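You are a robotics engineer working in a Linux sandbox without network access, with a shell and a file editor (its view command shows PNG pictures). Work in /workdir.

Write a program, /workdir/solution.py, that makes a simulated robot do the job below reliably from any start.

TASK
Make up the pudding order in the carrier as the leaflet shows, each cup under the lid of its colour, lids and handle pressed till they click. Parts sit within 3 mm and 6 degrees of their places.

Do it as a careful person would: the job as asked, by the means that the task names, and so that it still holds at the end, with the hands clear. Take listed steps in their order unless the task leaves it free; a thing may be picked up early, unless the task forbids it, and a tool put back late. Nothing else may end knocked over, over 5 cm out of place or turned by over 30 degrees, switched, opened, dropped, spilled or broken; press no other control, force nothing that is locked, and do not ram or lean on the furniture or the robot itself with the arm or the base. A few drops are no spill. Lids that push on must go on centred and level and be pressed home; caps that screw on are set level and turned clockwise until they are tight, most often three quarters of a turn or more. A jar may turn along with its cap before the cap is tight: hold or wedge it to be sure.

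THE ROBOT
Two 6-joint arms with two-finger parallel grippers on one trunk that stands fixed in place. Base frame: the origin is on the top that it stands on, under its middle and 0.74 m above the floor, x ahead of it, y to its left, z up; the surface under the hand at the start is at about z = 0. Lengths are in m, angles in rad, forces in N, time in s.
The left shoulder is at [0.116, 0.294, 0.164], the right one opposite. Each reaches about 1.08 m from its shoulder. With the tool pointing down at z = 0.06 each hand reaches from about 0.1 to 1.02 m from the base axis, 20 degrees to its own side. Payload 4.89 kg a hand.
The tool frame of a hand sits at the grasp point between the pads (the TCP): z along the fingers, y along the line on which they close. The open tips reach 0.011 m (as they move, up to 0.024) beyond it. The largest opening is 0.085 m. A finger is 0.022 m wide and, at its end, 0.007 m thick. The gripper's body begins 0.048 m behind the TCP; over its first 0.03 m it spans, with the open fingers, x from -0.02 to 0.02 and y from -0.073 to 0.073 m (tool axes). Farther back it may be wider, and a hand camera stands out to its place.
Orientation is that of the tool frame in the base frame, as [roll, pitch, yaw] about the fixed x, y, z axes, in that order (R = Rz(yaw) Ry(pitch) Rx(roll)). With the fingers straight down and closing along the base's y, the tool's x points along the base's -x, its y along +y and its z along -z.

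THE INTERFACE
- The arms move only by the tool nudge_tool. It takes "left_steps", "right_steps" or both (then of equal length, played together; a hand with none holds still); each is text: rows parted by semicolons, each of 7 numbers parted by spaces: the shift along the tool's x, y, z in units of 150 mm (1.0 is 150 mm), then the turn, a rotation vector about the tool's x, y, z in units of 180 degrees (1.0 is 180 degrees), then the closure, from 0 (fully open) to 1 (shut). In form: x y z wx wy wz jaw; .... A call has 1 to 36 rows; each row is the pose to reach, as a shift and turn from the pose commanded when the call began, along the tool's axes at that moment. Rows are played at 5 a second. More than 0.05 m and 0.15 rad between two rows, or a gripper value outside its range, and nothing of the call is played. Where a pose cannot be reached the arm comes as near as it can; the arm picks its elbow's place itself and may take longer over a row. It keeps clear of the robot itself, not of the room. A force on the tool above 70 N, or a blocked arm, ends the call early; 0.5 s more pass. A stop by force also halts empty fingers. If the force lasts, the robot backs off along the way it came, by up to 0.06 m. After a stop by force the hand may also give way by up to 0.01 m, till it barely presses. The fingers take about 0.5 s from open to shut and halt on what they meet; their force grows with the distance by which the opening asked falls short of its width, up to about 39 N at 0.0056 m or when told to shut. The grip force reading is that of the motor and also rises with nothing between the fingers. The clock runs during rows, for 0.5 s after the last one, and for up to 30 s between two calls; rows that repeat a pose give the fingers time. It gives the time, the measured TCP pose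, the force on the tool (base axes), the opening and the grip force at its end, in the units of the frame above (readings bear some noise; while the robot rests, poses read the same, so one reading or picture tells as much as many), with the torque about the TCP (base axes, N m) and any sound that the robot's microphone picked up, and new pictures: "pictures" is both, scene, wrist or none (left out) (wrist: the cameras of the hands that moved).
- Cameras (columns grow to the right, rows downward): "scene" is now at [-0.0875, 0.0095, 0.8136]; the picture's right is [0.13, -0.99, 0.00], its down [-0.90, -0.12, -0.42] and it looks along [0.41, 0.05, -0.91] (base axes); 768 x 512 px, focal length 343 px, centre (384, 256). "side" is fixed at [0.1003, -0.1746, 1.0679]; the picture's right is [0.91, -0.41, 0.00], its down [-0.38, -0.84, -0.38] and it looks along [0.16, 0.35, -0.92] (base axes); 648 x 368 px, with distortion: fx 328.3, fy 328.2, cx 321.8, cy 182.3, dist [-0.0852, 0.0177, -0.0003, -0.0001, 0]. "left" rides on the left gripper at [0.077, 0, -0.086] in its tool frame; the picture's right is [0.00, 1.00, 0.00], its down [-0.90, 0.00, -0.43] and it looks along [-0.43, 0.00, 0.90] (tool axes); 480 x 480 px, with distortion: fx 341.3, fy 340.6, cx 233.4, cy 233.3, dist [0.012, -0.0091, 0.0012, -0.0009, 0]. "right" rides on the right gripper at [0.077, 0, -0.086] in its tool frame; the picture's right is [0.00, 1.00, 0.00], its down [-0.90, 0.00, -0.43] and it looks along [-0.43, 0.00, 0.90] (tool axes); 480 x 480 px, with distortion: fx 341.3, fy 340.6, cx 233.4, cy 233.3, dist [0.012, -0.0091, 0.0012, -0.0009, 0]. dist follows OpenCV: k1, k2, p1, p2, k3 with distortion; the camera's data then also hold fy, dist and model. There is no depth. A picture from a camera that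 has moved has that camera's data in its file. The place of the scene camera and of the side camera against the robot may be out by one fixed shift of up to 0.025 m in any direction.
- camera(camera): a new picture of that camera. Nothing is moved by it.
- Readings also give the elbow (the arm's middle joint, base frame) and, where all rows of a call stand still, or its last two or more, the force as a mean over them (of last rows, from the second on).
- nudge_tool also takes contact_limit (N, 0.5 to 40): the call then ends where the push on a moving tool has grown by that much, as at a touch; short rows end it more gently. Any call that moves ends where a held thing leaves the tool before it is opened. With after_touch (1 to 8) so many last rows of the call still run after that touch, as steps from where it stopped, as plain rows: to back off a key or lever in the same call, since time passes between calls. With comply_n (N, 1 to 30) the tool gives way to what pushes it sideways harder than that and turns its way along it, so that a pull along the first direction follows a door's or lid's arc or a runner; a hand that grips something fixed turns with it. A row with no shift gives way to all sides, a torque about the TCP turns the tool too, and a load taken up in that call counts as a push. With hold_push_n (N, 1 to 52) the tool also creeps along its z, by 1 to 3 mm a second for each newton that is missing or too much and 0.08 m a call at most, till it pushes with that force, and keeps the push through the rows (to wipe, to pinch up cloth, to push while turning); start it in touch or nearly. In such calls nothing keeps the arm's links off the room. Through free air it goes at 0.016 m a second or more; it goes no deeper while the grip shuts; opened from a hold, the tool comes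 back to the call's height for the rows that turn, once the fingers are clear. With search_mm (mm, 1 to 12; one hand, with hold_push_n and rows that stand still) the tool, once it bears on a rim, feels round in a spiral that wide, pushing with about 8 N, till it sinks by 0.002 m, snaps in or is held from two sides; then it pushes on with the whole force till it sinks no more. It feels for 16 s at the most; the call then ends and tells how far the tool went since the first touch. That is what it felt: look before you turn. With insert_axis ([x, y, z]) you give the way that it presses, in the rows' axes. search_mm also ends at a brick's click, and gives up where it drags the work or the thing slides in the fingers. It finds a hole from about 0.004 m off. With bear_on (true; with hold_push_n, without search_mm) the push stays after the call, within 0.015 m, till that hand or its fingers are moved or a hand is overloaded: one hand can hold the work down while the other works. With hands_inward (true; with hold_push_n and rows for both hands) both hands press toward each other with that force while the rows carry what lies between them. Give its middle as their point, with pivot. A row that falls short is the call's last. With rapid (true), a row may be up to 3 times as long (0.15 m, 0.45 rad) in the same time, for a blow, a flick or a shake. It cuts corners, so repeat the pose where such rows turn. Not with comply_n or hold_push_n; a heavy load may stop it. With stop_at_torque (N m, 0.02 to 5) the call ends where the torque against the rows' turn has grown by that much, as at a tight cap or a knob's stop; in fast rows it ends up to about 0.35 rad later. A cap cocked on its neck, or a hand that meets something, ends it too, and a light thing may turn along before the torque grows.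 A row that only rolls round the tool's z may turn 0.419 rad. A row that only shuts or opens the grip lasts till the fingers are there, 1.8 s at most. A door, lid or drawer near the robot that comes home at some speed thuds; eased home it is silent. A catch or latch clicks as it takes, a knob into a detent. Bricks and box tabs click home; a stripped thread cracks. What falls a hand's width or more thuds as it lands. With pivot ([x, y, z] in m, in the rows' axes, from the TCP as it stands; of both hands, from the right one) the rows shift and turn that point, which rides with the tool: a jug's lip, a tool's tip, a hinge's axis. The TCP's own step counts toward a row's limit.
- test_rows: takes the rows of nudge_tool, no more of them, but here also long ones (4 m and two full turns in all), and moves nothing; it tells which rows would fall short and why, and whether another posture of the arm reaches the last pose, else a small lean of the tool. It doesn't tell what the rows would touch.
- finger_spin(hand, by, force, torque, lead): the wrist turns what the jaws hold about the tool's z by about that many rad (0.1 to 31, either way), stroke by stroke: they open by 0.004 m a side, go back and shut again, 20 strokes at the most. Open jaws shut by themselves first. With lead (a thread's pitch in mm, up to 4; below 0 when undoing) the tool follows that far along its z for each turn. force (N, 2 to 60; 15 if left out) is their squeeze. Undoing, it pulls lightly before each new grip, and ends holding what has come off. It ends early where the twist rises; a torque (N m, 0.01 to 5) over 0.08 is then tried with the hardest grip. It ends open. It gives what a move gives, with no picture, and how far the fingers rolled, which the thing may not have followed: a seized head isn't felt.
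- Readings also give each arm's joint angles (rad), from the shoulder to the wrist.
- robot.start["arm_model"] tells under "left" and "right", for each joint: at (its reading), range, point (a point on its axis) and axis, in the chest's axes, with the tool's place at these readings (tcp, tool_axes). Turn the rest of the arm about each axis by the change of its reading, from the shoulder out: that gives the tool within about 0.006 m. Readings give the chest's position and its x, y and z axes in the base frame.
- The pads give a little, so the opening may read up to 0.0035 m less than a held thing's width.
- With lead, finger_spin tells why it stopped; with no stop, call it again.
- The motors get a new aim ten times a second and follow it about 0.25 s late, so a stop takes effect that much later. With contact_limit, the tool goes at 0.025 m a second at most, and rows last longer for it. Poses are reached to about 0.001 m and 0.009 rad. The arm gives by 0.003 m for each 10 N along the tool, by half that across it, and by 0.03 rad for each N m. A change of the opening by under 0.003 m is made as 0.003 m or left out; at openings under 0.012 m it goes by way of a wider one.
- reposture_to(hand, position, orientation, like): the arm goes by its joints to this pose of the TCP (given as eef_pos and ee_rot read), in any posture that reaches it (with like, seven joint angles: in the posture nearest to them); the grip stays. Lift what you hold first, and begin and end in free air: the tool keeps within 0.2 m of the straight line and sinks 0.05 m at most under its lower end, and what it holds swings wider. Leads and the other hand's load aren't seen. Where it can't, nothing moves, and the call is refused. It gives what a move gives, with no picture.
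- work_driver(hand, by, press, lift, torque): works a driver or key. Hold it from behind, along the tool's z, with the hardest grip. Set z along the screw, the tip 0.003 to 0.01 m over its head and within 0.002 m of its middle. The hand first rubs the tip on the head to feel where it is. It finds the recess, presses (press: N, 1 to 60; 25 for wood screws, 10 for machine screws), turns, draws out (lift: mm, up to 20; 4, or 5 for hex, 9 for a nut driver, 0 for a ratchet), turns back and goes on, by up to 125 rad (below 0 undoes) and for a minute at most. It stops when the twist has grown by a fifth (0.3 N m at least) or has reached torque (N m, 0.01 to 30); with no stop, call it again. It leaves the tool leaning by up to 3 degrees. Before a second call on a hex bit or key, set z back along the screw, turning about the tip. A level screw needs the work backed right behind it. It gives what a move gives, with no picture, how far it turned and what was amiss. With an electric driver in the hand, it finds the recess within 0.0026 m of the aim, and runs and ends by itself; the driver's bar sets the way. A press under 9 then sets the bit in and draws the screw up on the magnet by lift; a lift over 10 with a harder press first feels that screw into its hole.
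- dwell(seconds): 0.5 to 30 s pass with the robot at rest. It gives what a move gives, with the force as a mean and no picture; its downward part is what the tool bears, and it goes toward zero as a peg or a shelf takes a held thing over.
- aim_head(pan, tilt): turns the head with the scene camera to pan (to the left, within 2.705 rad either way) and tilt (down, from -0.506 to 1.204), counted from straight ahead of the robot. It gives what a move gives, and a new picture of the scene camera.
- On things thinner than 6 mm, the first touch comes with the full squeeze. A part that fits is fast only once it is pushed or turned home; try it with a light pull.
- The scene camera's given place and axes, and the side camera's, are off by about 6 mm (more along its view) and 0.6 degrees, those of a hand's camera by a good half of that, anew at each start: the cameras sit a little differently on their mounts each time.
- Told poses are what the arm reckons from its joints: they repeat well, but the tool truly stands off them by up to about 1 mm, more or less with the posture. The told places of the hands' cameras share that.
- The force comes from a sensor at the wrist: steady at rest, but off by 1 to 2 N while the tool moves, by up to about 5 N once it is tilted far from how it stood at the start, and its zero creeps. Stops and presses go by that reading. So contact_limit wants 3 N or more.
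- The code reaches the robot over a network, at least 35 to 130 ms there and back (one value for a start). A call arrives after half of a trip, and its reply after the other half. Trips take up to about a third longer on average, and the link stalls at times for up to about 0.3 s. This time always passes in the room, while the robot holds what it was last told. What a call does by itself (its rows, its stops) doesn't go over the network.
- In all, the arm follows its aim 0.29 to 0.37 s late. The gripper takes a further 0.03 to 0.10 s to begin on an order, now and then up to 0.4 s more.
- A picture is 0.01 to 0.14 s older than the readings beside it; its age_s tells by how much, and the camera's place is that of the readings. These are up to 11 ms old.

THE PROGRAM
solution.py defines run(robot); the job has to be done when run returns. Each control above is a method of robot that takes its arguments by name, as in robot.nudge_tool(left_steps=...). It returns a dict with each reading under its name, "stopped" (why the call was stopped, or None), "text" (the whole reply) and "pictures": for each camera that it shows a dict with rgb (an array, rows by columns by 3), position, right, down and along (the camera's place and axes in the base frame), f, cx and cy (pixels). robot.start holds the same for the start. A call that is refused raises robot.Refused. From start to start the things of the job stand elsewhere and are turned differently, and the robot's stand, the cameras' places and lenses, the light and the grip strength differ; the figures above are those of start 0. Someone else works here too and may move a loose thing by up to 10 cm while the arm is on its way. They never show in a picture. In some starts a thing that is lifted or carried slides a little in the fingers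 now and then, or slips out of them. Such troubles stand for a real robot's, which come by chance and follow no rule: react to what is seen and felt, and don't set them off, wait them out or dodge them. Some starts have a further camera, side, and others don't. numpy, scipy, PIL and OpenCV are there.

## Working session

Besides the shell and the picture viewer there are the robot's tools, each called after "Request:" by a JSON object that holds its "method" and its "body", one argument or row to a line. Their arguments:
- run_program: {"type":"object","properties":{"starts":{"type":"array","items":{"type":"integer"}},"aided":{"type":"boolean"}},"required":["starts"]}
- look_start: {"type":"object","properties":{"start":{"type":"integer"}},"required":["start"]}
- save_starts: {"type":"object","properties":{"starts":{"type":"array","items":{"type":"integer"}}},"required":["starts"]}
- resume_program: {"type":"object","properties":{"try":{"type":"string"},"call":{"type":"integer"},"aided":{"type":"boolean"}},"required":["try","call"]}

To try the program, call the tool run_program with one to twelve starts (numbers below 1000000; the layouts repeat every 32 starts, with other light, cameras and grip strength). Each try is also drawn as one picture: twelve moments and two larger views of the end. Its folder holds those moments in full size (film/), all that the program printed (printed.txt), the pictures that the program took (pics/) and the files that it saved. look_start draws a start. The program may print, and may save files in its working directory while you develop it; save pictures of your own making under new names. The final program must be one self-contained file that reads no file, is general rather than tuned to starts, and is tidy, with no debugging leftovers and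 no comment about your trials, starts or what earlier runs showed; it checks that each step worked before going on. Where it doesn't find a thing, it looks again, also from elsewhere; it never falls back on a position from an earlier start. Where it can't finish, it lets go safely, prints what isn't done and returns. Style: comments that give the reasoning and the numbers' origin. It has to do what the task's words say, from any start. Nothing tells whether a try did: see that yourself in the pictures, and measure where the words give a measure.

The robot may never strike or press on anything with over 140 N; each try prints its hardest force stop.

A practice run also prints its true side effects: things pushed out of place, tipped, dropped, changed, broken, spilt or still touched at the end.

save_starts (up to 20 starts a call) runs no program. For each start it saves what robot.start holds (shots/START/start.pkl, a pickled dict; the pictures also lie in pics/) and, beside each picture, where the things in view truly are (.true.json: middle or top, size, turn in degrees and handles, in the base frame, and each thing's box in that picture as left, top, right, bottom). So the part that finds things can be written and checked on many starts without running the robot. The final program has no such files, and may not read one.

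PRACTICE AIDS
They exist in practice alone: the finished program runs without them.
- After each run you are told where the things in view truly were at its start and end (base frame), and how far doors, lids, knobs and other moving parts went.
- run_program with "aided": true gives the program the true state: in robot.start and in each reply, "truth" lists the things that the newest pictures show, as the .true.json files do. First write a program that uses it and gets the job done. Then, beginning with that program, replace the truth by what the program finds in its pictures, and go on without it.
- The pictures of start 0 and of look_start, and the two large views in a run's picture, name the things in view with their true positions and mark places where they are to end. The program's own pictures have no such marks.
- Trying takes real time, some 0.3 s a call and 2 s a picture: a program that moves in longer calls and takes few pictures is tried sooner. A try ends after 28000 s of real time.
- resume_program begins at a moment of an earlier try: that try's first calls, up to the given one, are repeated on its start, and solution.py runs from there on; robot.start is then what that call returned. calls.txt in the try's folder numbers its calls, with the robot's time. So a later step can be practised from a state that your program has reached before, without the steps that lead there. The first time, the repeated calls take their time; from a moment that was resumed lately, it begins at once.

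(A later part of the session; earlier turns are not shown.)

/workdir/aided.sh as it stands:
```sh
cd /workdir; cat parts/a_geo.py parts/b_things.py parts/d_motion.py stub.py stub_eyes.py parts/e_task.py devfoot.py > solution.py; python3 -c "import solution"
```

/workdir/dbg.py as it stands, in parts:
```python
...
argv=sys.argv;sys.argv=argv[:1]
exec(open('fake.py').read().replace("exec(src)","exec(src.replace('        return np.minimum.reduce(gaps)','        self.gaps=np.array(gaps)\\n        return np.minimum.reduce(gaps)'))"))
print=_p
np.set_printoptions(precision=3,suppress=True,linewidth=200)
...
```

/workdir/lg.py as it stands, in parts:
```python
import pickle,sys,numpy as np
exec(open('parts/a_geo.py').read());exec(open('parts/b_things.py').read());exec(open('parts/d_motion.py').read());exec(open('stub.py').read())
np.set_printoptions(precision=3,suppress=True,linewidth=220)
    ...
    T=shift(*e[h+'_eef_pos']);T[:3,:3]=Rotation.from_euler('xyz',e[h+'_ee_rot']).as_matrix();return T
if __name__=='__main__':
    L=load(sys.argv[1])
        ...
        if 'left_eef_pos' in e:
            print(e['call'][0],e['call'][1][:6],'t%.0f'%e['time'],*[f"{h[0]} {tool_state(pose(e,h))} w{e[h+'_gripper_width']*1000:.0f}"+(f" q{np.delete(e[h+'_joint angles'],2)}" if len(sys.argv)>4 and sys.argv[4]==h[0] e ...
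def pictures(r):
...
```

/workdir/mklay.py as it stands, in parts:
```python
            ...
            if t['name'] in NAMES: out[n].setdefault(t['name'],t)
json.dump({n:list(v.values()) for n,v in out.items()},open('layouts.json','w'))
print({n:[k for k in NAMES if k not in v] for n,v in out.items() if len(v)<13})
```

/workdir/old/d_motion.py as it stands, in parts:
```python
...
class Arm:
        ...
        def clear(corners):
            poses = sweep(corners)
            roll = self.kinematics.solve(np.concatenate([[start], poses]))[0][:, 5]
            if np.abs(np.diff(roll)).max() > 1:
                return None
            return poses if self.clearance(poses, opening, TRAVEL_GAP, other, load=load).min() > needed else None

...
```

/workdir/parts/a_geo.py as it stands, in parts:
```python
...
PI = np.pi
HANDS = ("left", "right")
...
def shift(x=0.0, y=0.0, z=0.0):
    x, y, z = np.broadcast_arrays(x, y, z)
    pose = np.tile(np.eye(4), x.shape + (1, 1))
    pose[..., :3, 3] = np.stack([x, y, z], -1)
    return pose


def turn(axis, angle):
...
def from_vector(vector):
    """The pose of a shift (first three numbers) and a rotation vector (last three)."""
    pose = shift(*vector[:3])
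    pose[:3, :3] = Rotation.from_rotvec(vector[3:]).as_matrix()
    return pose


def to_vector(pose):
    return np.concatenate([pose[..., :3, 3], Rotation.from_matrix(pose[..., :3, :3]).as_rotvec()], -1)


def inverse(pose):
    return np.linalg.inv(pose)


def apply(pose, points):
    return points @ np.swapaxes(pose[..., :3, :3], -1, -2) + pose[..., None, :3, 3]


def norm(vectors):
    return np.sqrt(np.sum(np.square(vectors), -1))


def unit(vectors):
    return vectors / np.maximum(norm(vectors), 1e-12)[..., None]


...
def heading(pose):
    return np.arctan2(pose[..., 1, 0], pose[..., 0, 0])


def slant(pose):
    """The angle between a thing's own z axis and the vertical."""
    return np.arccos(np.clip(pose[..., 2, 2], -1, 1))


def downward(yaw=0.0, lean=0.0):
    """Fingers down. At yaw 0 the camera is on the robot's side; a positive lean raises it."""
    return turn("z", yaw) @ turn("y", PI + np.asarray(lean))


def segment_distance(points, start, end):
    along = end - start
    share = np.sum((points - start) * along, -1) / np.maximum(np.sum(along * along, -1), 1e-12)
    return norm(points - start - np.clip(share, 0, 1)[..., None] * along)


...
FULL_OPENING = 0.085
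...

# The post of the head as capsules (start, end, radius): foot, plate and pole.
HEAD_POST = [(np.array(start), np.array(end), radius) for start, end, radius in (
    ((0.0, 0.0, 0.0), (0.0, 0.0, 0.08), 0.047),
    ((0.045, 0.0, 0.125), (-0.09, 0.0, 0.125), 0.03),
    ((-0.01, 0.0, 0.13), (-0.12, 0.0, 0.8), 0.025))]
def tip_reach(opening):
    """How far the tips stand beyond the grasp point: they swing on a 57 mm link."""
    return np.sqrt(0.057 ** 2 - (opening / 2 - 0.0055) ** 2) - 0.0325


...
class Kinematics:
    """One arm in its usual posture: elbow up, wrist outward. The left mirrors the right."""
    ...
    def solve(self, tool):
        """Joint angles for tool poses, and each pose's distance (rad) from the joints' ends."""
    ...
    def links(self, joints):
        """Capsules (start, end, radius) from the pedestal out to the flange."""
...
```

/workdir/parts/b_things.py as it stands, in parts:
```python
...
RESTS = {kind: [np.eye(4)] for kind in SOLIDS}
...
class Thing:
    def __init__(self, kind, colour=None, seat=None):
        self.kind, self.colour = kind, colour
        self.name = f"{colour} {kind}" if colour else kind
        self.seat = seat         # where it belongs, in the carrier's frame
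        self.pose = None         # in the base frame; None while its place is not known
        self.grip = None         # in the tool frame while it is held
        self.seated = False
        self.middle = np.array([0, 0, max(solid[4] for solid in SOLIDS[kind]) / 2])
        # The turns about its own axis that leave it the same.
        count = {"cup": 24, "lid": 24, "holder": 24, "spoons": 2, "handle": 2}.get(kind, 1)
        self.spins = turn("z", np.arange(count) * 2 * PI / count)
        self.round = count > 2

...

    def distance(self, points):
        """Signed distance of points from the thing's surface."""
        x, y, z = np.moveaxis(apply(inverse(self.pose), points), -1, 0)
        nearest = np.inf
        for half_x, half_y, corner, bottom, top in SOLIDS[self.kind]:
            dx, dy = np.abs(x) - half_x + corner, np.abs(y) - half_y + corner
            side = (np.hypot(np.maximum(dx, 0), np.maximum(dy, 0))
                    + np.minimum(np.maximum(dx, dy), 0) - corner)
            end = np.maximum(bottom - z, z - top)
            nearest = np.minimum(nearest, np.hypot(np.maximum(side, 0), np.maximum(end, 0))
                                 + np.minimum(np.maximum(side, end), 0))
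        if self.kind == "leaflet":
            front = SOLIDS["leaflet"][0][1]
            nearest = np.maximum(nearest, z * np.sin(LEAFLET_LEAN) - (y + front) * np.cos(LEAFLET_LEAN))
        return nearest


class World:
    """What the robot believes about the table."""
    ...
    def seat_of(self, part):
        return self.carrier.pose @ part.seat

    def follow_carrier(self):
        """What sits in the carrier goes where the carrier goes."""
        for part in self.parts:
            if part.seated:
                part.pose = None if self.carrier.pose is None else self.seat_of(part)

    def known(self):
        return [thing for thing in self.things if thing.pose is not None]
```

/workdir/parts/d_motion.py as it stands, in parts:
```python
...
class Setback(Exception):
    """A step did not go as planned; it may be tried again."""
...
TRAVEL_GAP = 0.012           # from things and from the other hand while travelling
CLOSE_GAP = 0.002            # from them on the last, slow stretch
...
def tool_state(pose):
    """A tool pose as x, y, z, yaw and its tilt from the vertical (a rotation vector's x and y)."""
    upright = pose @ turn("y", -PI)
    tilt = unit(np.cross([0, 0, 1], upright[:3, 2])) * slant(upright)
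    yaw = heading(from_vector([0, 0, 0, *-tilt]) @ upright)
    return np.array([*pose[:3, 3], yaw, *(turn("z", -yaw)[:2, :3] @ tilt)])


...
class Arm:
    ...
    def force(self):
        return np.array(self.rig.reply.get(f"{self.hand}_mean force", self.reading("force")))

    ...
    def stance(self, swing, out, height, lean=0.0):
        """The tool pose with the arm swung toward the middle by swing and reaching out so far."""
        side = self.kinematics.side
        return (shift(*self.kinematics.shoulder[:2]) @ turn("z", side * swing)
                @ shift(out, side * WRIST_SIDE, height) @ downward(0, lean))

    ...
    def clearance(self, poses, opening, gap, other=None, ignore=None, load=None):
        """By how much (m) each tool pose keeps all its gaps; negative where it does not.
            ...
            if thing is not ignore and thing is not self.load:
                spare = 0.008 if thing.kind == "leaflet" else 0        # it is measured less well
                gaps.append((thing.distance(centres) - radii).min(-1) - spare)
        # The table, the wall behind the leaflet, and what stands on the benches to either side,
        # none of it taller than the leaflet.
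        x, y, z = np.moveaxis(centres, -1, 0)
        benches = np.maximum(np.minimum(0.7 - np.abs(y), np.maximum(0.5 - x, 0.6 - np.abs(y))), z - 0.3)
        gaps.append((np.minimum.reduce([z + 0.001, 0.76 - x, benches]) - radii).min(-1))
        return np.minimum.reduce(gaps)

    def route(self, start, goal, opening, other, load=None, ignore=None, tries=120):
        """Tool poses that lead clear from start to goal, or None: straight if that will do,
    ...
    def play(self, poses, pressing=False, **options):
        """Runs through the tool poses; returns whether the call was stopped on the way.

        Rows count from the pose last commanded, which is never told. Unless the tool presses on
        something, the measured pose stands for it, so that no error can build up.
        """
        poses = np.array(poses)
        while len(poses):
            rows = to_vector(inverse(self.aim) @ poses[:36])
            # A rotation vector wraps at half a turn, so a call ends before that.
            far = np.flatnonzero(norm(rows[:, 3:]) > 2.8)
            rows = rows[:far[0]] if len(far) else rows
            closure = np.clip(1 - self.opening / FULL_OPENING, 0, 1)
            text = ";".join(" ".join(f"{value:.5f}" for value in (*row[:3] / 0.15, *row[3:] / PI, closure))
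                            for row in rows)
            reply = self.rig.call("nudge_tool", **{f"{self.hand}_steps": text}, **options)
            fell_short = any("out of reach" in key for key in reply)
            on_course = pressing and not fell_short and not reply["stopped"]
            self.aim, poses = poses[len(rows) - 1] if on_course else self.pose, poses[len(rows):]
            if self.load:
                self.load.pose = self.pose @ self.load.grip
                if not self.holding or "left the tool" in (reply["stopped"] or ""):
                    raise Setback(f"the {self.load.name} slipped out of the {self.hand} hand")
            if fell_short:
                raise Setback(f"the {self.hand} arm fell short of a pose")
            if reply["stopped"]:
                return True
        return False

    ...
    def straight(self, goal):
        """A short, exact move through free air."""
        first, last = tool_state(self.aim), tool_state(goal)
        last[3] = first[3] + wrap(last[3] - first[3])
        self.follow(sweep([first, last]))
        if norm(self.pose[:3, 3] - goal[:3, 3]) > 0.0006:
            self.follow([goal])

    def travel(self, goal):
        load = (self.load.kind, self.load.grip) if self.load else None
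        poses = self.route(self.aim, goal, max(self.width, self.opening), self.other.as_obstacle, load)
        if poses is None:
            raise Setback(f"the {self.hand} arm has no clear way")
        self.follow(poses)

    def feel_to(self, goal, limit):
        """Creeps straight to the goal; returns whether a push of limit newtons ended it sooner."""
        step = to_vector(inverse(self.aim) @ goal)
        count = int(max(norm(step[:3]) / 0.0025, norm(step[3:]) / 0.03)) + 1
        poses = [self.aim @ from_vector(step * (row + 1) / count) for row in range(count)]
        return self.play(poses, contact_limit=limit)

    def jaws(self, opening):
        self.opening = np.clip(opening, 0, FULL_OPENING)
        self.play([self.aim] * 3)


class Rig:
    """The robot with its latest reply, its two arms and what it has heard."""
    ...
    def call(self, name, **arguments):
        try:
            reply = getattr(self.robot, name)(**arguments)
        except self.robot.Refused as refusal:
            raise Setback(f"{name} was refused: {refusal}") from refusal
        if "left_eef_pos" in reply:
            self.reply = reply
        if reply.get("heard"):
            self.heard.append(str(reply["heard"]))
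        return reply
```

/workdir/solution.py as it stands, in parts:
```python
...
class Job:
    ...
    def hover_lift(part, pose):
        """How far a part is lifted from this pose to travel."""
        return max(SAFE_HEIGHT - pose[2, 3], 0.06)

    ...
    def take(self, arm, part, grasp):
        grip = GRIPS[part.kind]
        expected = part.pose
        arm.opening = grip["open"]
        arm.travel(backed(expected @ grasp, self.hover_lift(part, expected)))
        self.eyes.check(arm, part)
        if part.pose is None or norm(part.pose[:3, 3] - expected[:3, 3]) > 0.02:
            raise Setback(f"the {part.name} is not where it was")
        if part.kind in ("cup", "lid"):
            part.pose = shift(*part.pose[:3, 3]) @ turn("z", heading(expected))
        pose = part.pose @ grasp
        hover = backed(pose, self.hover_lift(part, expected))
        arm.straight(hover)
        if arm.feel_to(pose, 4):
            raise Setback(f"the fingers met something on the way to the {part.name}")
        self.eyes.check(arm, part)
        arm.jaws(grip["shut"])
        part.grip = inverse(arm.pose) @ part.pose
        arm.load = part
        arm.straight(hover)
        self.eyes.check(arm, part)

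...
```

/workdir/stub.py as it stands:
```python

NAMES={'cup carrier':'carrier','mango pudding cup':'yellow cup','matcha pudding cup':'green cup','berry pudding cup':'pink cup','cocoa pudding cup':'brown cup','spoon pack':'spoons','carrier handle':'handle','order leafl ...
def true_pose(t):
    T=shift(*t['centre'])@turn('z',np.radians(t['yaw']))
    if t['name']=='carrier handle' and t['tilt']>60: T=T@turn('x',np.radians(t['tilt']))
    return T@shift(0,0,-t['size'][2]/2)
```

```bash
cd /workdir && cat > parts/e_task.py <<'EOF'


# ----------------------------------------------------------------------------
# Grasps
# ----------------------------------------------------------------------------

# pose: the tool in the thing's frame; width: what the jaws meet; cost: how much it is disliked.
Grasp = namedtuple("Grasp", "pose width cost")


def grasp(height, width, depth, lean=0.0, yaw=0.0, slope=None):
    """The pads meet the thing at this height on its axis, depth from their ends. slope is the
    tool's lean against the table; on a low thing it takes the pads' lower corner to clear that."""
    slope = lean if slope is None else slope
    corner = np.clip(0.04 * slope, -0.007, 0.007) if depth < 0.008 else 0
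    pose = shift(0, 0, height) @ downward(yaw, lean) @ shift(corner, 0, depth - tip_reach(width))
    return Grasp(pose, width, 3 * abs(slope))


def both_ways(*sizes):
    return [0.0] + [sign * size for size in sizes for sign in (1, -1)]


def from_the_side(heights, width, yaws):
    """Grasps across a lying thing, the best height first."""
    return [found._replace(cost=found.cost / 3 + 20 * abs(height - heights[0]) - 100 * depth)
            for height, yaw, side, slope, depth in itertools.product(
                heights, yaws, (1, -1), both_ways(0.3, 0.6), (0.0075, 0.005))
            for found in [grasp(height, width, depth, side * PI / 2 + slope, yaw, slope)]]


SPOON_FACES, SPOON_EDGES = 0.0135, 0.0176        # the widths of the stack of spoons

# From above, as the parts are put into the carrier: a cup by its rim, a lid by its raised
# middle, the spoons by their heads, the handle by its bar. The tool leans where it has to.
SEATING_GRASPS = {
    "cup": [grasp(0.058, 0.061, 0.018, lean) for lean in both_ways(0.2, 0.4, 0.6, 0.8, 0.95)],
    "lid": [grasp(0.0125, 0.0525, 0.0045, lean) for lean in both_ways(0.15, 0.3, 0.45, 0.6)],
    "spoons": [grasp(0.079, width, 0.009, lean, yaw) for lean in both_ways(0.2, 0.4, 0.6, 0.8)
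               for yaw, width in ((0, SPOON_FACES), (PI / 2, SPOON_EDGES))],
    "handle": [grasp(0.112, 0.016, 0.014), grasp(0.112, 0.016, 0.006)._replace(cost=0.5)],
}
# For a part that lies on its side or upside down, and is to be handed over the right way up.
TURNING_GRASPS = {
    "cup": [grasp(0.018, 0.051, 0.012, PI + slope, slope=slope) for slope in both_ways(0.3)],
    "lid": [grasp(0.003, 0.068, 0.006, PI + slope, slope=slope) for slope in both_ways(0.3)],
    "spoons": from_the_side((0.03, 0.015), 0.019, (0, PI / 2)),
    "handle": from_the_side((0.058, 0.047, 0.069, 0.08), 0.014, (PI / 2,)),
}
# The jaws close this far under the width; 5.6 mm gives the full 39 N. The thin cup gets less.
SQUEEZE = {"cup": 0.004, "lid": 0.007, "spoons": 0.006, "handle": 0.012}
ENTRY, RELEASE = 0.017, 0.012    # how much wider than the thing the jaws open, to take and to leave it
CARRY_HEIGHT = 0.09              # clear of the lids in the carrier
NEAR = 0.032                     # from here the tips, or a carried part, are about to enter
CLICK_FORCE = 50                 # push fits need 45 N at most
GENTLE_FORCE = 12                # enough to slide down a chamfer
ATTEMPTS = 8


def raised(poses, height):
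    return shift(0, 0, height) @ poses


def backed(poses, height):
    """Tool poses drawn back along their fingers until they are so much higher, or, if they
    are far from vertical, by twice that."""
    return poses @ shift(0, 0, height / np.minimum(poses[..., 2, 2], -0.5))


def entry(width):
    return min(width + ENTRY, FULL_OPENING)


def carry_lift(pose):
    """How far a part is lifted from this pose to travel."""
    return max(CARRY_HEIGHT - pose[2, 3], 0.06)


# ----------------------------------------------------------------------------
# Planning who does what, and how
# ----------------------------------------------------------------------------

class Planner:
    def __init__(self, rig, world):
        self.rig, self.world = rig, world

    @staticmethod
    def rests(arm):
        """High poses for an idle arm. Swung inward, its shoulder frees the table beside its base."""
        return [arm.stance(*stance) for stance in (
            (-0.8, 0.42, 0.42), (-1.45, 0.42, 0.42), (-0.3, 0.36, 0.5), (0.0, 0.3, 0.58),
            (0.35, 0.26, 0.68), (0.7, 0.22, 0.7), (1.1, 0.16, 0.72))]

    def make_room(self, arm, stops, opening, part=None):
        """Moves the other arm, if need be, to a rest that lets arm visit the stops, each a
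        (hover pose, working pose, load on the way there). Returns whether there is one."""
        idle = arm.other
        poses = np.array([pose for stop in stops for pose in stop[:2]])
        stay = [idle.aim] if idle.aim[2, 3] > 0.35 or idle.load else []
        rests = [rest for rest in stay + ([] if idle.load else self.rests(idle))
                 if arm.clearance(poses, opening, CLOSE_GAP, (rest, idle.width), part).min() > -0.001]
        for tries, rest in itertools.product((0, 40), rests):
            starts = [arm.aim] + [stop[0] for stop in stops]
            if any(arm.route(start, hover, opening, (rest, idle.width), load, part if load else None, tries) is None
                   for start, (hover, _, load) in zip(starts, stops)):
                continue
            if rest is idle.aim:
                return True
            if idle.route(idle.aim, rest, idle.width, arm.as_obstacle, tries=tries) is not None:
                idle.travel(rest)
                return True
        return False

    def go(self, arm, goal):
        """Takes an empty hand to a pose in free air if it can; returns whether it did."""
        if not self.make_room(arm, [(goal, goal, None)], max(arm.width, arm.opening)):
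            return False
        arm.travel(goal)
        return True

    @staticmethod
    def rate(arm, part, poses, hovers, width, opening, other=None):
        """How good working poses are, each reached from its hover pose; -inf if not at all."""
        room = np.minimum.reduce([
            arm.clearance(stop, jaws, gap, other, part) for stop, jaws, gap in (
                (poses, width, CLOSE_GAP), (poses, opening, CLOSE_GAP),
                ((2 * poses + hovers) / 3, opening, CLOSE_GAP), (hovers, opening, TRAVEL_GAP))])
        roll = arm.kinematics.solve(poses)[0][:, 5]
        far = np.maximum(norm(poses[:, :2, 3] - arm.kinematics.shoulder[:2]) - 0.55, 0)
        rating = np.minimum(room, 0.02) / 0.02 - 0.08 * np.abs(roll) - far - 3 * np.abs(poses[:, 2, 1])
        return np.where(room > 0, rating, -np.inf)

    def takings(self, part, grasps):
        """The ways to take a part where it is, as (rating, arm, grasp), best first."""
        options = []
        for arm, choice in itertools.product(self.rig.arms, grasps):
            held = part.spins @ choice.pose
            held = held[(part.pose @ held)[:, 2, 2] < -0.55]
            if len(held):
                poses = part.pose @ held
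                rating = self.rate(arm, part, poses, backed(poses, carry_lift(part.pose)),
                                   choice.width, entry(choice.width)) - choice.cost
                options += [(rating[i], arm, choice._replace(pose=held[i]))
                            for i in np.argsort(-rating)[:7:3] if rating[i] > -np.inf]
        return sorted(options, key=lambda option: -option[0])

    def seating(self, arm, part, choice):
        """The best way to seat a part held like this: its rating, the part's turn about its own
        axis, and the stop for make_room."""
        seat = self.world.seat_of(part)
        poses = seat @ part.spins @ choice.pose
        hovers = raised(poses, carry_lift(seat))
        rating = self.rate(arm, part, poses, hovers, choice.width, choice.width + RELEASE)
        # With the camera over the carrier's middle, most of the carrier shows beside the load.
        rating += 0.6 * poses[:, :2, 0] @ unit(self.world.carrier.pose[:2, 3] - seat[:2, 3])
        best = rating.argmax()
        return rating[best], part.spins[best], (hovers[best], poses[best], (part.kind, inverse(choice.pose)))

    def parking(self, arm, part, choice, rests):
        """Stops that put a part held like this down on a free spot, the best first."""
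        spots = shift(*(grid.ravel() for grid in np.meshgrid(np.arange(0.16, 0.5, 0.04), np.arange(-0.4, 0.41, 0.04))))
        places = spots[:, :3, 3]
        free = np.minimum.reduce([thing.distance(places) for thing in self.world.known() if thing is not part]
                                 + [norm(places[:, :2] - each.kinematics.shoulder[:2]) - 0.2 for each in self.rig.arms])
        liking = np.where(free > 0.045, 5 * np.minimum(free, 0.1) - norm(places - part.place), -np.inf)
        best = [index for index in np.argsort(-liking)[:24:2] if liking[index] > -np.inf]
        stops = []
        for rest in rests if best else []:
            centred = shift(*-apply(rest, part.middle[None])[0, :2]) @ rest
            poses = (spots[best][:, None] @ turn("z", np.arange(12) * PI / 6) @ centred @ choice.pose).reshape(-1, 4, 4)
            hovers = raised(poses, CARRY_HEIGHT)
            rating = self.rate(arm, part, poses, hovers, choice.width, choice.width + RELEASE) + np.repeat(liking[best], 12)
            stops += [(hovers[i], poses[i], (part.kind, inverse(choice.pose)))
                      for i in np.argsort(-rating)[:9:3] if rating[i] > -np.inf]
        return stops

    @staticmethod
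    def taking_stop(part, choice):
        pose = part.pose @ choice.pose
        return backed(pose, carry_lift(part.pose)), pose, None

    def direct(self, part):
        """One arm takes the part and seats it. Clears the way and returns (arm, grasp), or None."""
        options = []
        for rating, arm, choice in self.takings(part, SEATING_GRASPS[part.kind])[:40]:
            seat_rating, _, stop = self.seating(arm, part, choice)
            if seat_rating > -np.inf:
                options.append((rating + seat_rating, arm, choice, stop))
        for _, arm, choice, stop in sorted(options, key=lambda option: -option[0]):
            if self.make_room(arm, [self.taking_stop(part, choice), stop], entry(choice.width), part):
                return arm, choice
        return None

    def relay(self, part):
        """One arm only moves the part to a better spot. Clears the way and returns (arm, grasp), or None."""
        for _, arm, choice in self.takings(part, SEATING_GRASPS[part.kind] + TURNING_GRASPS[part.kind])[:20]:
            for stop in self.parking(arm, part, choice, RESTS[part.kind])[:2]:
                if self.make_room(arm, [self.taking_stop(part, choice), stop], entry(choice.width), part):
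                    return arm, choice
        return None

    def receiving(self, taker, part, pose, giving):
        """The taker's best grasp on a part that the giver holds at this pose, or None."""
        options = []
        for choice in SEATING_GRASPS[part.kind]:
            if choice.cost <= 0.5:
                held = part.spins @ choice.pose
                rating = self.rate(taker, part, pose @ held, pose @ held @ shift(0, 0, -0.07),
                                   choice.width, entry(choice.width), giving)
                rating += 3 * np.abs((pose @ held)[:, 2, 1]) - choice.cost       # in the air, any roll will do
                options.append((rating.max(), choice._replace(pose=held[rating.argmax()])))
        rating, choice = max(options, key=lambda option: option[0])
        return choice if rating > -np.inf else None

    def hand_over(self, part):
        """One hand takes the part as it lies and turns it in the air, so that the other can take
        its top. Clears the way and returns (giver, grasp, giver's pose at the meeting), or None."""
        x, y, z, yaw = (grid.ravel() for grid in np.meshgrid(
            (0.2, 0.28, 0.36), np.arange(-0.25, 0.26, 0.1), (0.11, 0.16, 0.22), np.arange(12) * PI / 6))
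        # Low down, over the bare table, a fall would do the least harm.
        below = np.stack([x, y, 0 * x], -1)
        bare = np.minimum.reduce([thing.distance(below) for thing in self.world.known() if thing is not part])
        liking = 6 * np.minimum(bare, 0.12) - 6 * z
        for _, giver, choice in self.takings(part, TURNING_GRASPS[part.kind])[:30]:
            taker = giver.other
            if self.seating(taker, part, SEATING_GRASPS[part.kind][0])[0] == -np.inf:
                continue
            # A round part is held on edge between two level hands; a long one is held upright.
            turned = downward(0, PI / 2) @ inverse(choice.pose) if part.round else np.eye(4)
            meetings = shift(x, y, z) @ turn("z", yaw) @ turned
            givings = meetings @ choice.pose
            room = np.minimum(*(giver.clearance(poses, choice.width + RELEASE, TRAVEL_GAP, ignore=part)
                                for poses in (givings, givings @ shift(0, 0, -0.06))))
            rating = np.where(room > 0, 40 * np.minimum(room, 0.02) + liking, -np.inf)
            for index in np.argsort(-rating)[:min(60, np.sum(room > 0))]:
                giving = givings[index]
                if self.receiving(taker, part, meetings[index], (giving, choice.width + RELEASE)) is None:
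                    continue
                stops = [self.taking_stop(part, choice), (giving, giving, (part.kind, inverse(choice.pose)))]
                if self.make_room(giver, stops, entry(choice.width), part):
                    return giver, choice, giving
        return None


# ----------------------------------------------------------------------------
# The job
# ----------------------------------------------------------------------------

class Job:
    def __init__(self, robot):
        self.world = World()
        self.rig = Rig(robot, self.world)
        self.eyes = Eyes(self.rig, self.world)
        self.plan = Planner(self.rig, self.world)

    # -- Looking --

    def survey(self, rounds=1):
        """Looks over the table, from more and more places, until everything is found. The first
        round does not swing the arms, since it is not yet known what stands under them."""
        views = []
        for done, swing in enumerate((None, 0.65, -0.1, -0.7, 1.0), 1):
            for arm, (out, lean) in itertools.product(self.rig.arms, ((0.38, 0.7), (0.45, 0.1))):
                arm.opening = FULL_OPENING
                if self.plan.go(arm, arm.stance(arm.joints[0] if swing is None else swing, out, 0.42, lean)):
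                    views.append(self.eyes.snap(arm.hand))
            self.eyes.search(views)
            if done >= rounds and len(self.world.known()) == len(self.world.things):
                break
        return views

    def look_round(self, point, count, arms):
        """Close pictures of a point, from sides that differ as much as the arms allow."""
        yaw, lean = (grid.ravel() for grid in np.meshgrid(np.arange(12) * PI / 6, (0.15, 0.6)))
        poses = shift(*point) @ downward(yaw, lean) @ shift(*-(CAMERA_PLACE + 0.3 * CLEAR_SIGHT))
        sights = np.linspace(point, apply(poses, CAMERA_PLACE[None])[:, 0], 10)[1:-2]
        options = []
        for arm in arms:
            arm.opening = FULL_OPENING
            joints, _ = arm.kinematics.solve(poses)
            in_the_way = arm.kinematics.links(joints)[:6] + arm.other.kinematics.links(arm.other.joints)[:2] + HEAD_POST
            free = np.minimum.reduce([segment_distance(sights, start, end).min(0) - radius
                                      for start, end, radius in in_the_way])
            usable = np.flatnonzero((arm.clearance(poses, FULL_OPENING, TRAVEL_GAP) > 0) & (free > 0))
            liking = 10 * np.minimum(free, 0.05) - 0.1 * np.abs(joints[:, 5]) - norm(point - arm.kinematics.shoulder)
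            options += [(liking[index], arm, poses[index]) for index in usable]
        views, used = [], []
        while options and len(views) < count:
            unlike = [min([np.linalg.norm(pose[:3, :3] - old[:3, :3]) for old in used], default=0) for *_, pose in options]
            _, arm, pose = options.pop(np.argmax(np.add(unlike, [option[0] for option in options])))
            if self.plan.go(arm, pose):
                views.append(self.eyes.snap(arm.hand))
                used.append(pose)
        return views

    def find(self, thing):
        """Looks for a thing round the spot where it last was, and failing that everywhere."""
        if thing.last_place is not None:
            self.eyes.examine(thing, self.look_round(thing.last_place * [1, 1, 0] + [0, 0, 0.03], 3, self.rig.arms))
        if thing.pose is None:
            thing.last_place = self.eyes.glimpse(thing, self.survey())
            if thing.last_place is not None:
                self.eyes.examine(thing, self.look_round(thing.last_place, 3, self.rig.arms))
        if thing.pose is None:
            raise Setback(f"the {thing.name} was not found")

    # -- Taking and leaving --

    def take(self, arm, part, choice, away, other=None):
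        """Grips a part. away(pose, distance) is the way back from the gripping pose."""
        arm.opening = entry(choice.width)
        planned = part.place
        hover = away(part.pose @ choice.pose, 0.07 if other else carry_lift(part.pose))
        arm.travel(hover)
        try:
            for _ in range(2):
                self.eyes.watch(arm, part)
                if part.pose is None or norm(part.place - planned) > 0.02:
                    raise Setback(f"the {part.name} is not where it was")
                pose = part.pose @ choice.pose
                if arm.clearance(pose[None], arm.opening, 0, other, part)[0] < 0:
                    raise Setback(f"there is no room for the fingers at the {part.name}")
                arm.straight(away(pose, NEAR))
            if arm.feel_to(pose, 4):
                raise Setback(f"the fingers met something on the way to the {part.name}")
            arm.jaws(choice.width - SQUEEZE[part.kind])
            if part.kind == "spoons" and choice.width < 0.018:
                # The stack looks much the same from all sides; the jaws tell which they have met.
                if abs(arm.width - choice.width) > (SPOON_EDGES - SPOON_FACES) / 2:
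                    choice = Grasp(turn("z", PI / 2) @ choice.pose, SPOON_FACES + SPOON_EDGES - choice.width, 0)
                    arm.jaws(choice.width - SQUEEZE[part.kind])
            if not arm.holding or abs(arm.width - choice.width) > 0.004:
                arm.jaws(entry(max(arm.width, choice.width)))
                raise Setback(f"the {part.name} was not gripped properly")
        except Setback:
            arm.straight(hover)
            raise
        return choice

    def lift(self, arm, part, choice):
        height = carry_lift(part.pose)
        choice = self.take(arm, part, choice, backed)
        arm.hold(part, inverse(choice.pose))
        arm.straight(backed(arm.aim, height))
        self.eyes.watch(arm)

    def let_go(self, arm):
        width = arm.width
        arm.release()
        arm.jaws(width + RELEASE)

    def park(self, arm):
        """Puts what the hand holds down on a free spot of the table."""
        part = arm.load
        self.eyes.watch(arm)
        choice = Grasp(inverse(part.grip), arm.width, 0)
        for stop in self.plan.parking(arm, part, choice, RESTS[part.kind]):
            if self.plan.make_room(arm, [stop], arm.width, part):
                hover, pose, _ = stop
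                arm.travel(hover)
                try:
                    arm.feel_to(raised(pose, -0.003), 3)
                    self.let_go(arm)
                finally:
                    arm.straight(hover)
                self.eyes.watch(arm, part)
                return
        raise Setback(f"there is no spot to put the {part.name} down")

    def pass_across(self, giver, part, giving):
        """Hands a held part to the other hand."""
        taker = giver.other
        giver.travel(giving)
        self.eyes.watch(giver)
        other = (giver.pose, giver.width + RELEASE)
        choice = self.plan.receiving(taker, part, part.pose, other)
        if choice is None:
            raise Setback(f"the {part.name} cannot be handed over as it is held")
        choice = self.take(taker, part, choice, lambda pose, distance: pose @ shift(0, 0, -distance), other)
        self.let_go(giver)
        taker.hold(part, inverse(choice.pose))
        giver.straight(giver.aim @ shift(0, 0, -0.06))
        self.eyes.watch(giver, part)
        self.eyes.watch(taker)

    def pick(self, part):
        """Gets a part into a hand that can seat it, and returns that arm."""
        for _ in range(2):
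            if plan := self.plan.direct(part):
                self.lift(plan[0], part, plan[1])
                return plan[0]
            if slant(part.pose) > 0.8 and (plan := self.plan.hand_over(part)):
                self.lift(plan[0], part, plan[1])
                self.pass_across(plan[0], part, plan[2])
                return plan[0].other
            if not (plan := self.plan.relay(part)):
                break
            self.lift(plan[0], part, plan[1])
            self.park(plan[0])
            if part.pose is None:
                break
        raise Setback(f"no way was found to take the {part.name} to its place")

    # -- Seating --

    def bring(self, arm, part):
        """Carries a held part to just over its seat; returns the tool poses for hovering and seated."""
        carrier = self.world.carrier
        for _ in range(3):
            rating, spin, stop = self.plan.seating(arm, part, Grasp(inverse(part.grip), arm.width, 0))
            if rating == -np.inf or not self.plan.make_room(arm, [stop], arm.width, part):
                raise Setback(f"the {part.name} cannot be seated as it is held")
            hover, planned, _ = stop
            arm.travel(hover)
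            for _ in range(2):
                self.eyes.watch(arm, carrier)
                if carrier.pose is None:
                    arm.straight(hover)
                    raise Setback("the carrier is not where it was")
                pose = self.world.seat_of(part) @ spin @ inverse(part.grip)
                change = to_vector(inverse(planned) @ pose)
                if norm(change[:3]) > 0.015 or norm(change[3:]) > 0.12:
                    arm.straight(hover)
                    break
                arm.straight(raised(pose, 0.014 if part.kind == "lid" else NEAR + 0.004))
            else:
                return hover, pose
        raise Setback(f"the {part.name} could not be lined up with its place")

    def push(self, arm, home, limit):
        """Lowers the tool by feel toward the pose home, until it clicks or bears limit newtons.
        Short of home it pushes only gently. Returns how far above home it ended."""
        free = arm.force[2]
        self.rig.heard.clear()
        for _ in range(40):
            above, bearing = arm.pose[2, 3] - home[2, 3], arm.force[2] - free
            if self.clicked() or above < -0.008 or bearing > (limit if above < 0.005 else GENTLE_FORCE):
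                break
            if bearing < 2 and above > 0.005:
                arm.feel_to(raised(home, 0.001), 4)
            # The arm gives 3 mm to 10 N, so each step adds 6 N at most.
            arm.play([raised(arm.aim, -0.002)] * 3, pressing=True)
        arm.play([raised(arm.aim, arm.pose[2, 3] - arm.aim[2, 3])] * 2)
        print("   push", round(above, 4), round(bearing, 1), self.rig.heard)
        return above

    def clicked(self):
        return any("snap" in sound or "click" in sound for sound in self.rig.heard)

    def seat(self, arm, part):
        clicks = part.kind in ("lid", "handle")
        for _ in range(3):
            hover, pose = self.bring(arm, part)
            try:
                above = self.push(arm, pose, CLICK_FORCE if clicks else 3)
                if self.clicked() or above < 0.003:
                    self.let_go(arm)
                    break
            finally:
                arm.straight(raised(arm.aim, hover[2, 3] - arm.aim[2, 3]))
        else:
            raise Setback(f"the {part.name} does not go in")
        part.pose = self.world.seat_of(part)
        part.seated = True
        self.eyes.watch(arm, self.world.carrier, part)
        if not part.seated:
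            raise Setback(f"the {part.name} does not sit in its place")

    def place(self, part):
        for _ in range(ATTEMPTS):
            try:
                for arm in self.rig.arms:
                    if arm.load:
                        self.park(arm)
                for thing in (self.world.carrier, part):
                    if thing.pose is None:
                        self.find(thing)
                self.seat(self.pick(part), part)
                return
            except Setback as setback:
                print("SETBACK", setback)
        raise Setback(f"the {part.name} could not be put in its place")

    def do(self):
        views = self.survey(2)
        for arm in self.rig.arms:
            views += self.look_round(self.world.carrier.place, 4, [arm])
        self.eyes.calibrate(views)
        for part in self.world.parts:
            self.place(part)
        for arm in self.rig.arms:
            any(self.plan.go(arm, rest) for rest in self.plan.rests(arm))


def run(robot):
    Job(robot).do()
EOF
python3 - <<'EOF'
p='/workdir/parts/b_things.py';s=open(p).read()
s=s.replace('''        self.seated = False
''','''        self.seated = False
        self.last_place = None   # where to begin looking once it is lost
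''')
s=s.replace('''    def distance(self, points):''','''    def lose(self):
        if self.pose is not None:
            self.last_place = self.place
        self.pose, self.grip, self.seated = None, None, False

    def distance(self, points):''')
open(p,'w').write(s)
p='/workdir/parts/d_motion.py';s=open(p).read()
s=s.replace('''                    raise Setback(f"the {self.load.name} slipped out of the {self.hand} hand")''','''                    part, self.load = self.load, None
                    part.lose()
                    raise Setback(f"the {part.name} slipped out of the {self.hand} hand")''')
s=s.replace('''    def jaws(self, opening):''','''    def hold(self, part, grip):
        self.load, part.grip, part.pose = part, grip, self.pose @ grip

    def release(self):
        self.load.grip, self.load = None, None

    def jaws(self, opening):''')
open(p,'w').write(s)
p='/workdir/parts/a_geo.py';s=open(p).read()
s=s.replace('''# The post of the head''','''# A hand's camera in the tool frame, and the middle of the part of its view that no finger hides.
CAMERA_PLACE, CLEAR_SIGHT = np.array([0.077, 0.0, -0.086]), np.array([-0.26, 0.0, 0.966])

# The post of the head''')
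open(p,'w').write(s)
EOF
cat > stub_eyes.py <<'EOF'
class Eyes:
    def __init__(s,rig,world): s.rig=rig;s.world=world;s.by={t.name:t for t in world.things};s.seen={}
    def snap(s,camera):
        r=s.rig.call('camera',camera=camera);return [t for t in r['truth'] if t['name'] in NAMES]
    def update(s,ts):
        for t in ts:
            th=s.by[NAMES[t['name']]];T=true_pose(t);c=np.array(t['centre'])
            arm=[a for a in s.rig.arms if a.load is th]
            if arm:
                d=c-th.place;dt=t['tilt']-np.degrees(slant(th.pose))
                if norm(d)>.002 or abs(dt)>2: print('      held',th.name,'off',np.round(arm[0].pose[:3,:3].T@d*1000,1),'tilt',t['tilt'],round(dt),'w',arm[0].width,'<<<<< SLID')
                if norm(d)>.002: th.pose=shift(*d)@th.pose;th.grip=inverse(arm[0].pose)@th.pose
            elif th.seated:
                d=to_vector(inverse(s.world.seat_of(th))@T)[:3]
                if norm(d)>.003 or t['tilt']>3: print('      BADSEAT',th.name,np.round(d*1000,1),t['tilt'])
            else:
                if th.pose is not None and norm(th.place-c)>.004: print('      MOVED',th.name,th.place,c,'tilt',t['tilt'],'time',s.rig.reply['time'])
                if th.pose is None and th.last_place is not None:
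                    print('      FOUND',th.name,'from',th.last_place,'at',c,'tilt',t['tilt'])
                    if t['tilt']>3 and not(th.kind=='handle' and abs(t['tilt']-92)<3 and c[2]<.014): raise SystemError('odd pose')
                if th.round and th.pose is not None: T=shift(*T[:3,3])@turn('z',heading(th.pose))
                th.pose=T
        s.world.follow_carrier()
    def search(s,views): [s.update(v) for v in views]
    def calibrate(s,views): pass
    def examine(s,thing,views): s.search(views)
    def glimpse(s,thing,views): return None
    def watch(s,arm,*things):
        v=s.snap(arm.hand);s.update(v)
        for th in things:
            if th.name not in [NAMES[t['name']] for t in v] and not s.rig.robot.start.get('fake'): print('      UNSEEN',th.name); th.grip is None and not th.seated and th.lose()
EOF
cat > fake.py <<'EOF'
# kinematic stand-in for the robot: checks planning without the simulator
import glob,pickle,json,sys,time,numpy as np
src=''.join(open(f).read() for f in ('parts/a_geo.py','parts/b_things.py','parts/d_motion.py','stub.py','stub_eyes.py','parts/e_task.py'))
exec(src.replace('        return np.minimum.reduce(gaps)','        self.gaps=np.array(gaps)\n        return np.minimum.reduce(gaps)'))
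np.set_printoptions(precision=2,suppress=True,linewidth=200)
LAY=json.load(open('layouts.json'))
class Fake:
    class Refused(Exception): pass
    def __init__(s,n):
        s.start=pickle.load(open(f'shots/{n}/start.pkl','rb'));s.start['fake']=1;s.st=dict(s.start);s.n=n;s.rows=0;s.first=True
        s.k={h:Kinematics(s.start,h) for h in HANDS}
    def camera(s,camera):
        t=LAY[str(s.n)] if s.first else [];s.first=False
        return dict(truth=t)
    def nudge_tool(s,**k):
        for h in HANDS:
            if h+'_steps' in k:
                R=np.array([[float(x) for x in r.split()] for r in k[h+'_steps'].split(';')]);assert len(R)<=36;s.rows+=len(R)+5
                T=shift(*s.st[h+'_eef_pos']);T[:3,:3]=Rotation.from_euler('xyz',s.st[h+'_ee_rot']).as_matrix();P=T
                for r in R:
                    N=T@from_vector(np.r_[r[:3]*.15,r[3:6]*PI]);v=to_vector(inverse(P)@N);assert norm(v[:3])<.05 and norm(v[3:])<.15,v;P=N
                s.st[h+'_eef_pos']=P[:3,3];s.st[h+'_ee_rot']=Rotation.from_matrix(P[:3,:3]).as_euler('xyz')
                s.st[h+'_joint angles']=np.insert(s.k[h].solve(P)[0],2,0)
                o=.085*(1-R[-1,6]);old=s.st.get(h+'o',1)
                if abs(o-old)>1e-4: s.st[h+'_gripper_width']=o+(SQUEEZE[s.part.kind] if o<old and len(R)==3 and abs(R[:,:6]).max()<1e-4 else 0)
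                s.st[h+'o']=o
        return dict(s.st)
_p=print
def print(*a):
    if 'push' not in str(a): _p('  ',*a)
def push(self,arm,home,limit): arm.straight(home);return 0
Job.push=push
_place=Job.place
def place(self,part):
    self.rig.robot.part=part;t=time.time()
    if part.pose is not None: _place(self,part)
    if time.time()-t>8: _p('   SLOW',part.name,round(time.time()-t))
Job.place=place
_lift=Job.lift
def lift(self,arm,part,choice):
    st=tool_state(part.pose@choice.pose)
    if norm(st[4:])>.35: _p('   LEAN',part.name,arm.hand,st)
    _lift(self,arm,part,choice)
Job.lift=lift
_park=Job.park
def park(self,arm): _p('   PARK',arm.load.name);_park(self,arm)
Job.park=park
if __name__=='__main__':
  for n in map(int,sys.argv[1:]):
    t=time.time();f=Fake(n);_p('START',n);j=Job(f);ATTEMPTS=1
    try:j.do()
    except Setback as e:_p('FAIL',e)
    _p('  cpu',round(time.time()-t,1),'sim',f.rows/5)
EOF
cat > fall.sh <<'EOF'
cd /workdir; export OMP_NUM_THREADS=1; (timeout 570 python3 fake.py $(seq 0 15) > /tmp/f1.txt 2>&1 &  timeout 570 python3 fake.py $(seq 16 31) > /tmp/f2.txt 2>&1; wait); cat /tmp/f1.txt /tmp/f2.txt | awk '/START/{s=$2;next} /cpu/{if($2>20)print s,$0;next} {print s,$0}' | uniq
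EOF
python3 fake.py 2
```

```text
START 2
  cpu 9.2 sim 504.2
```

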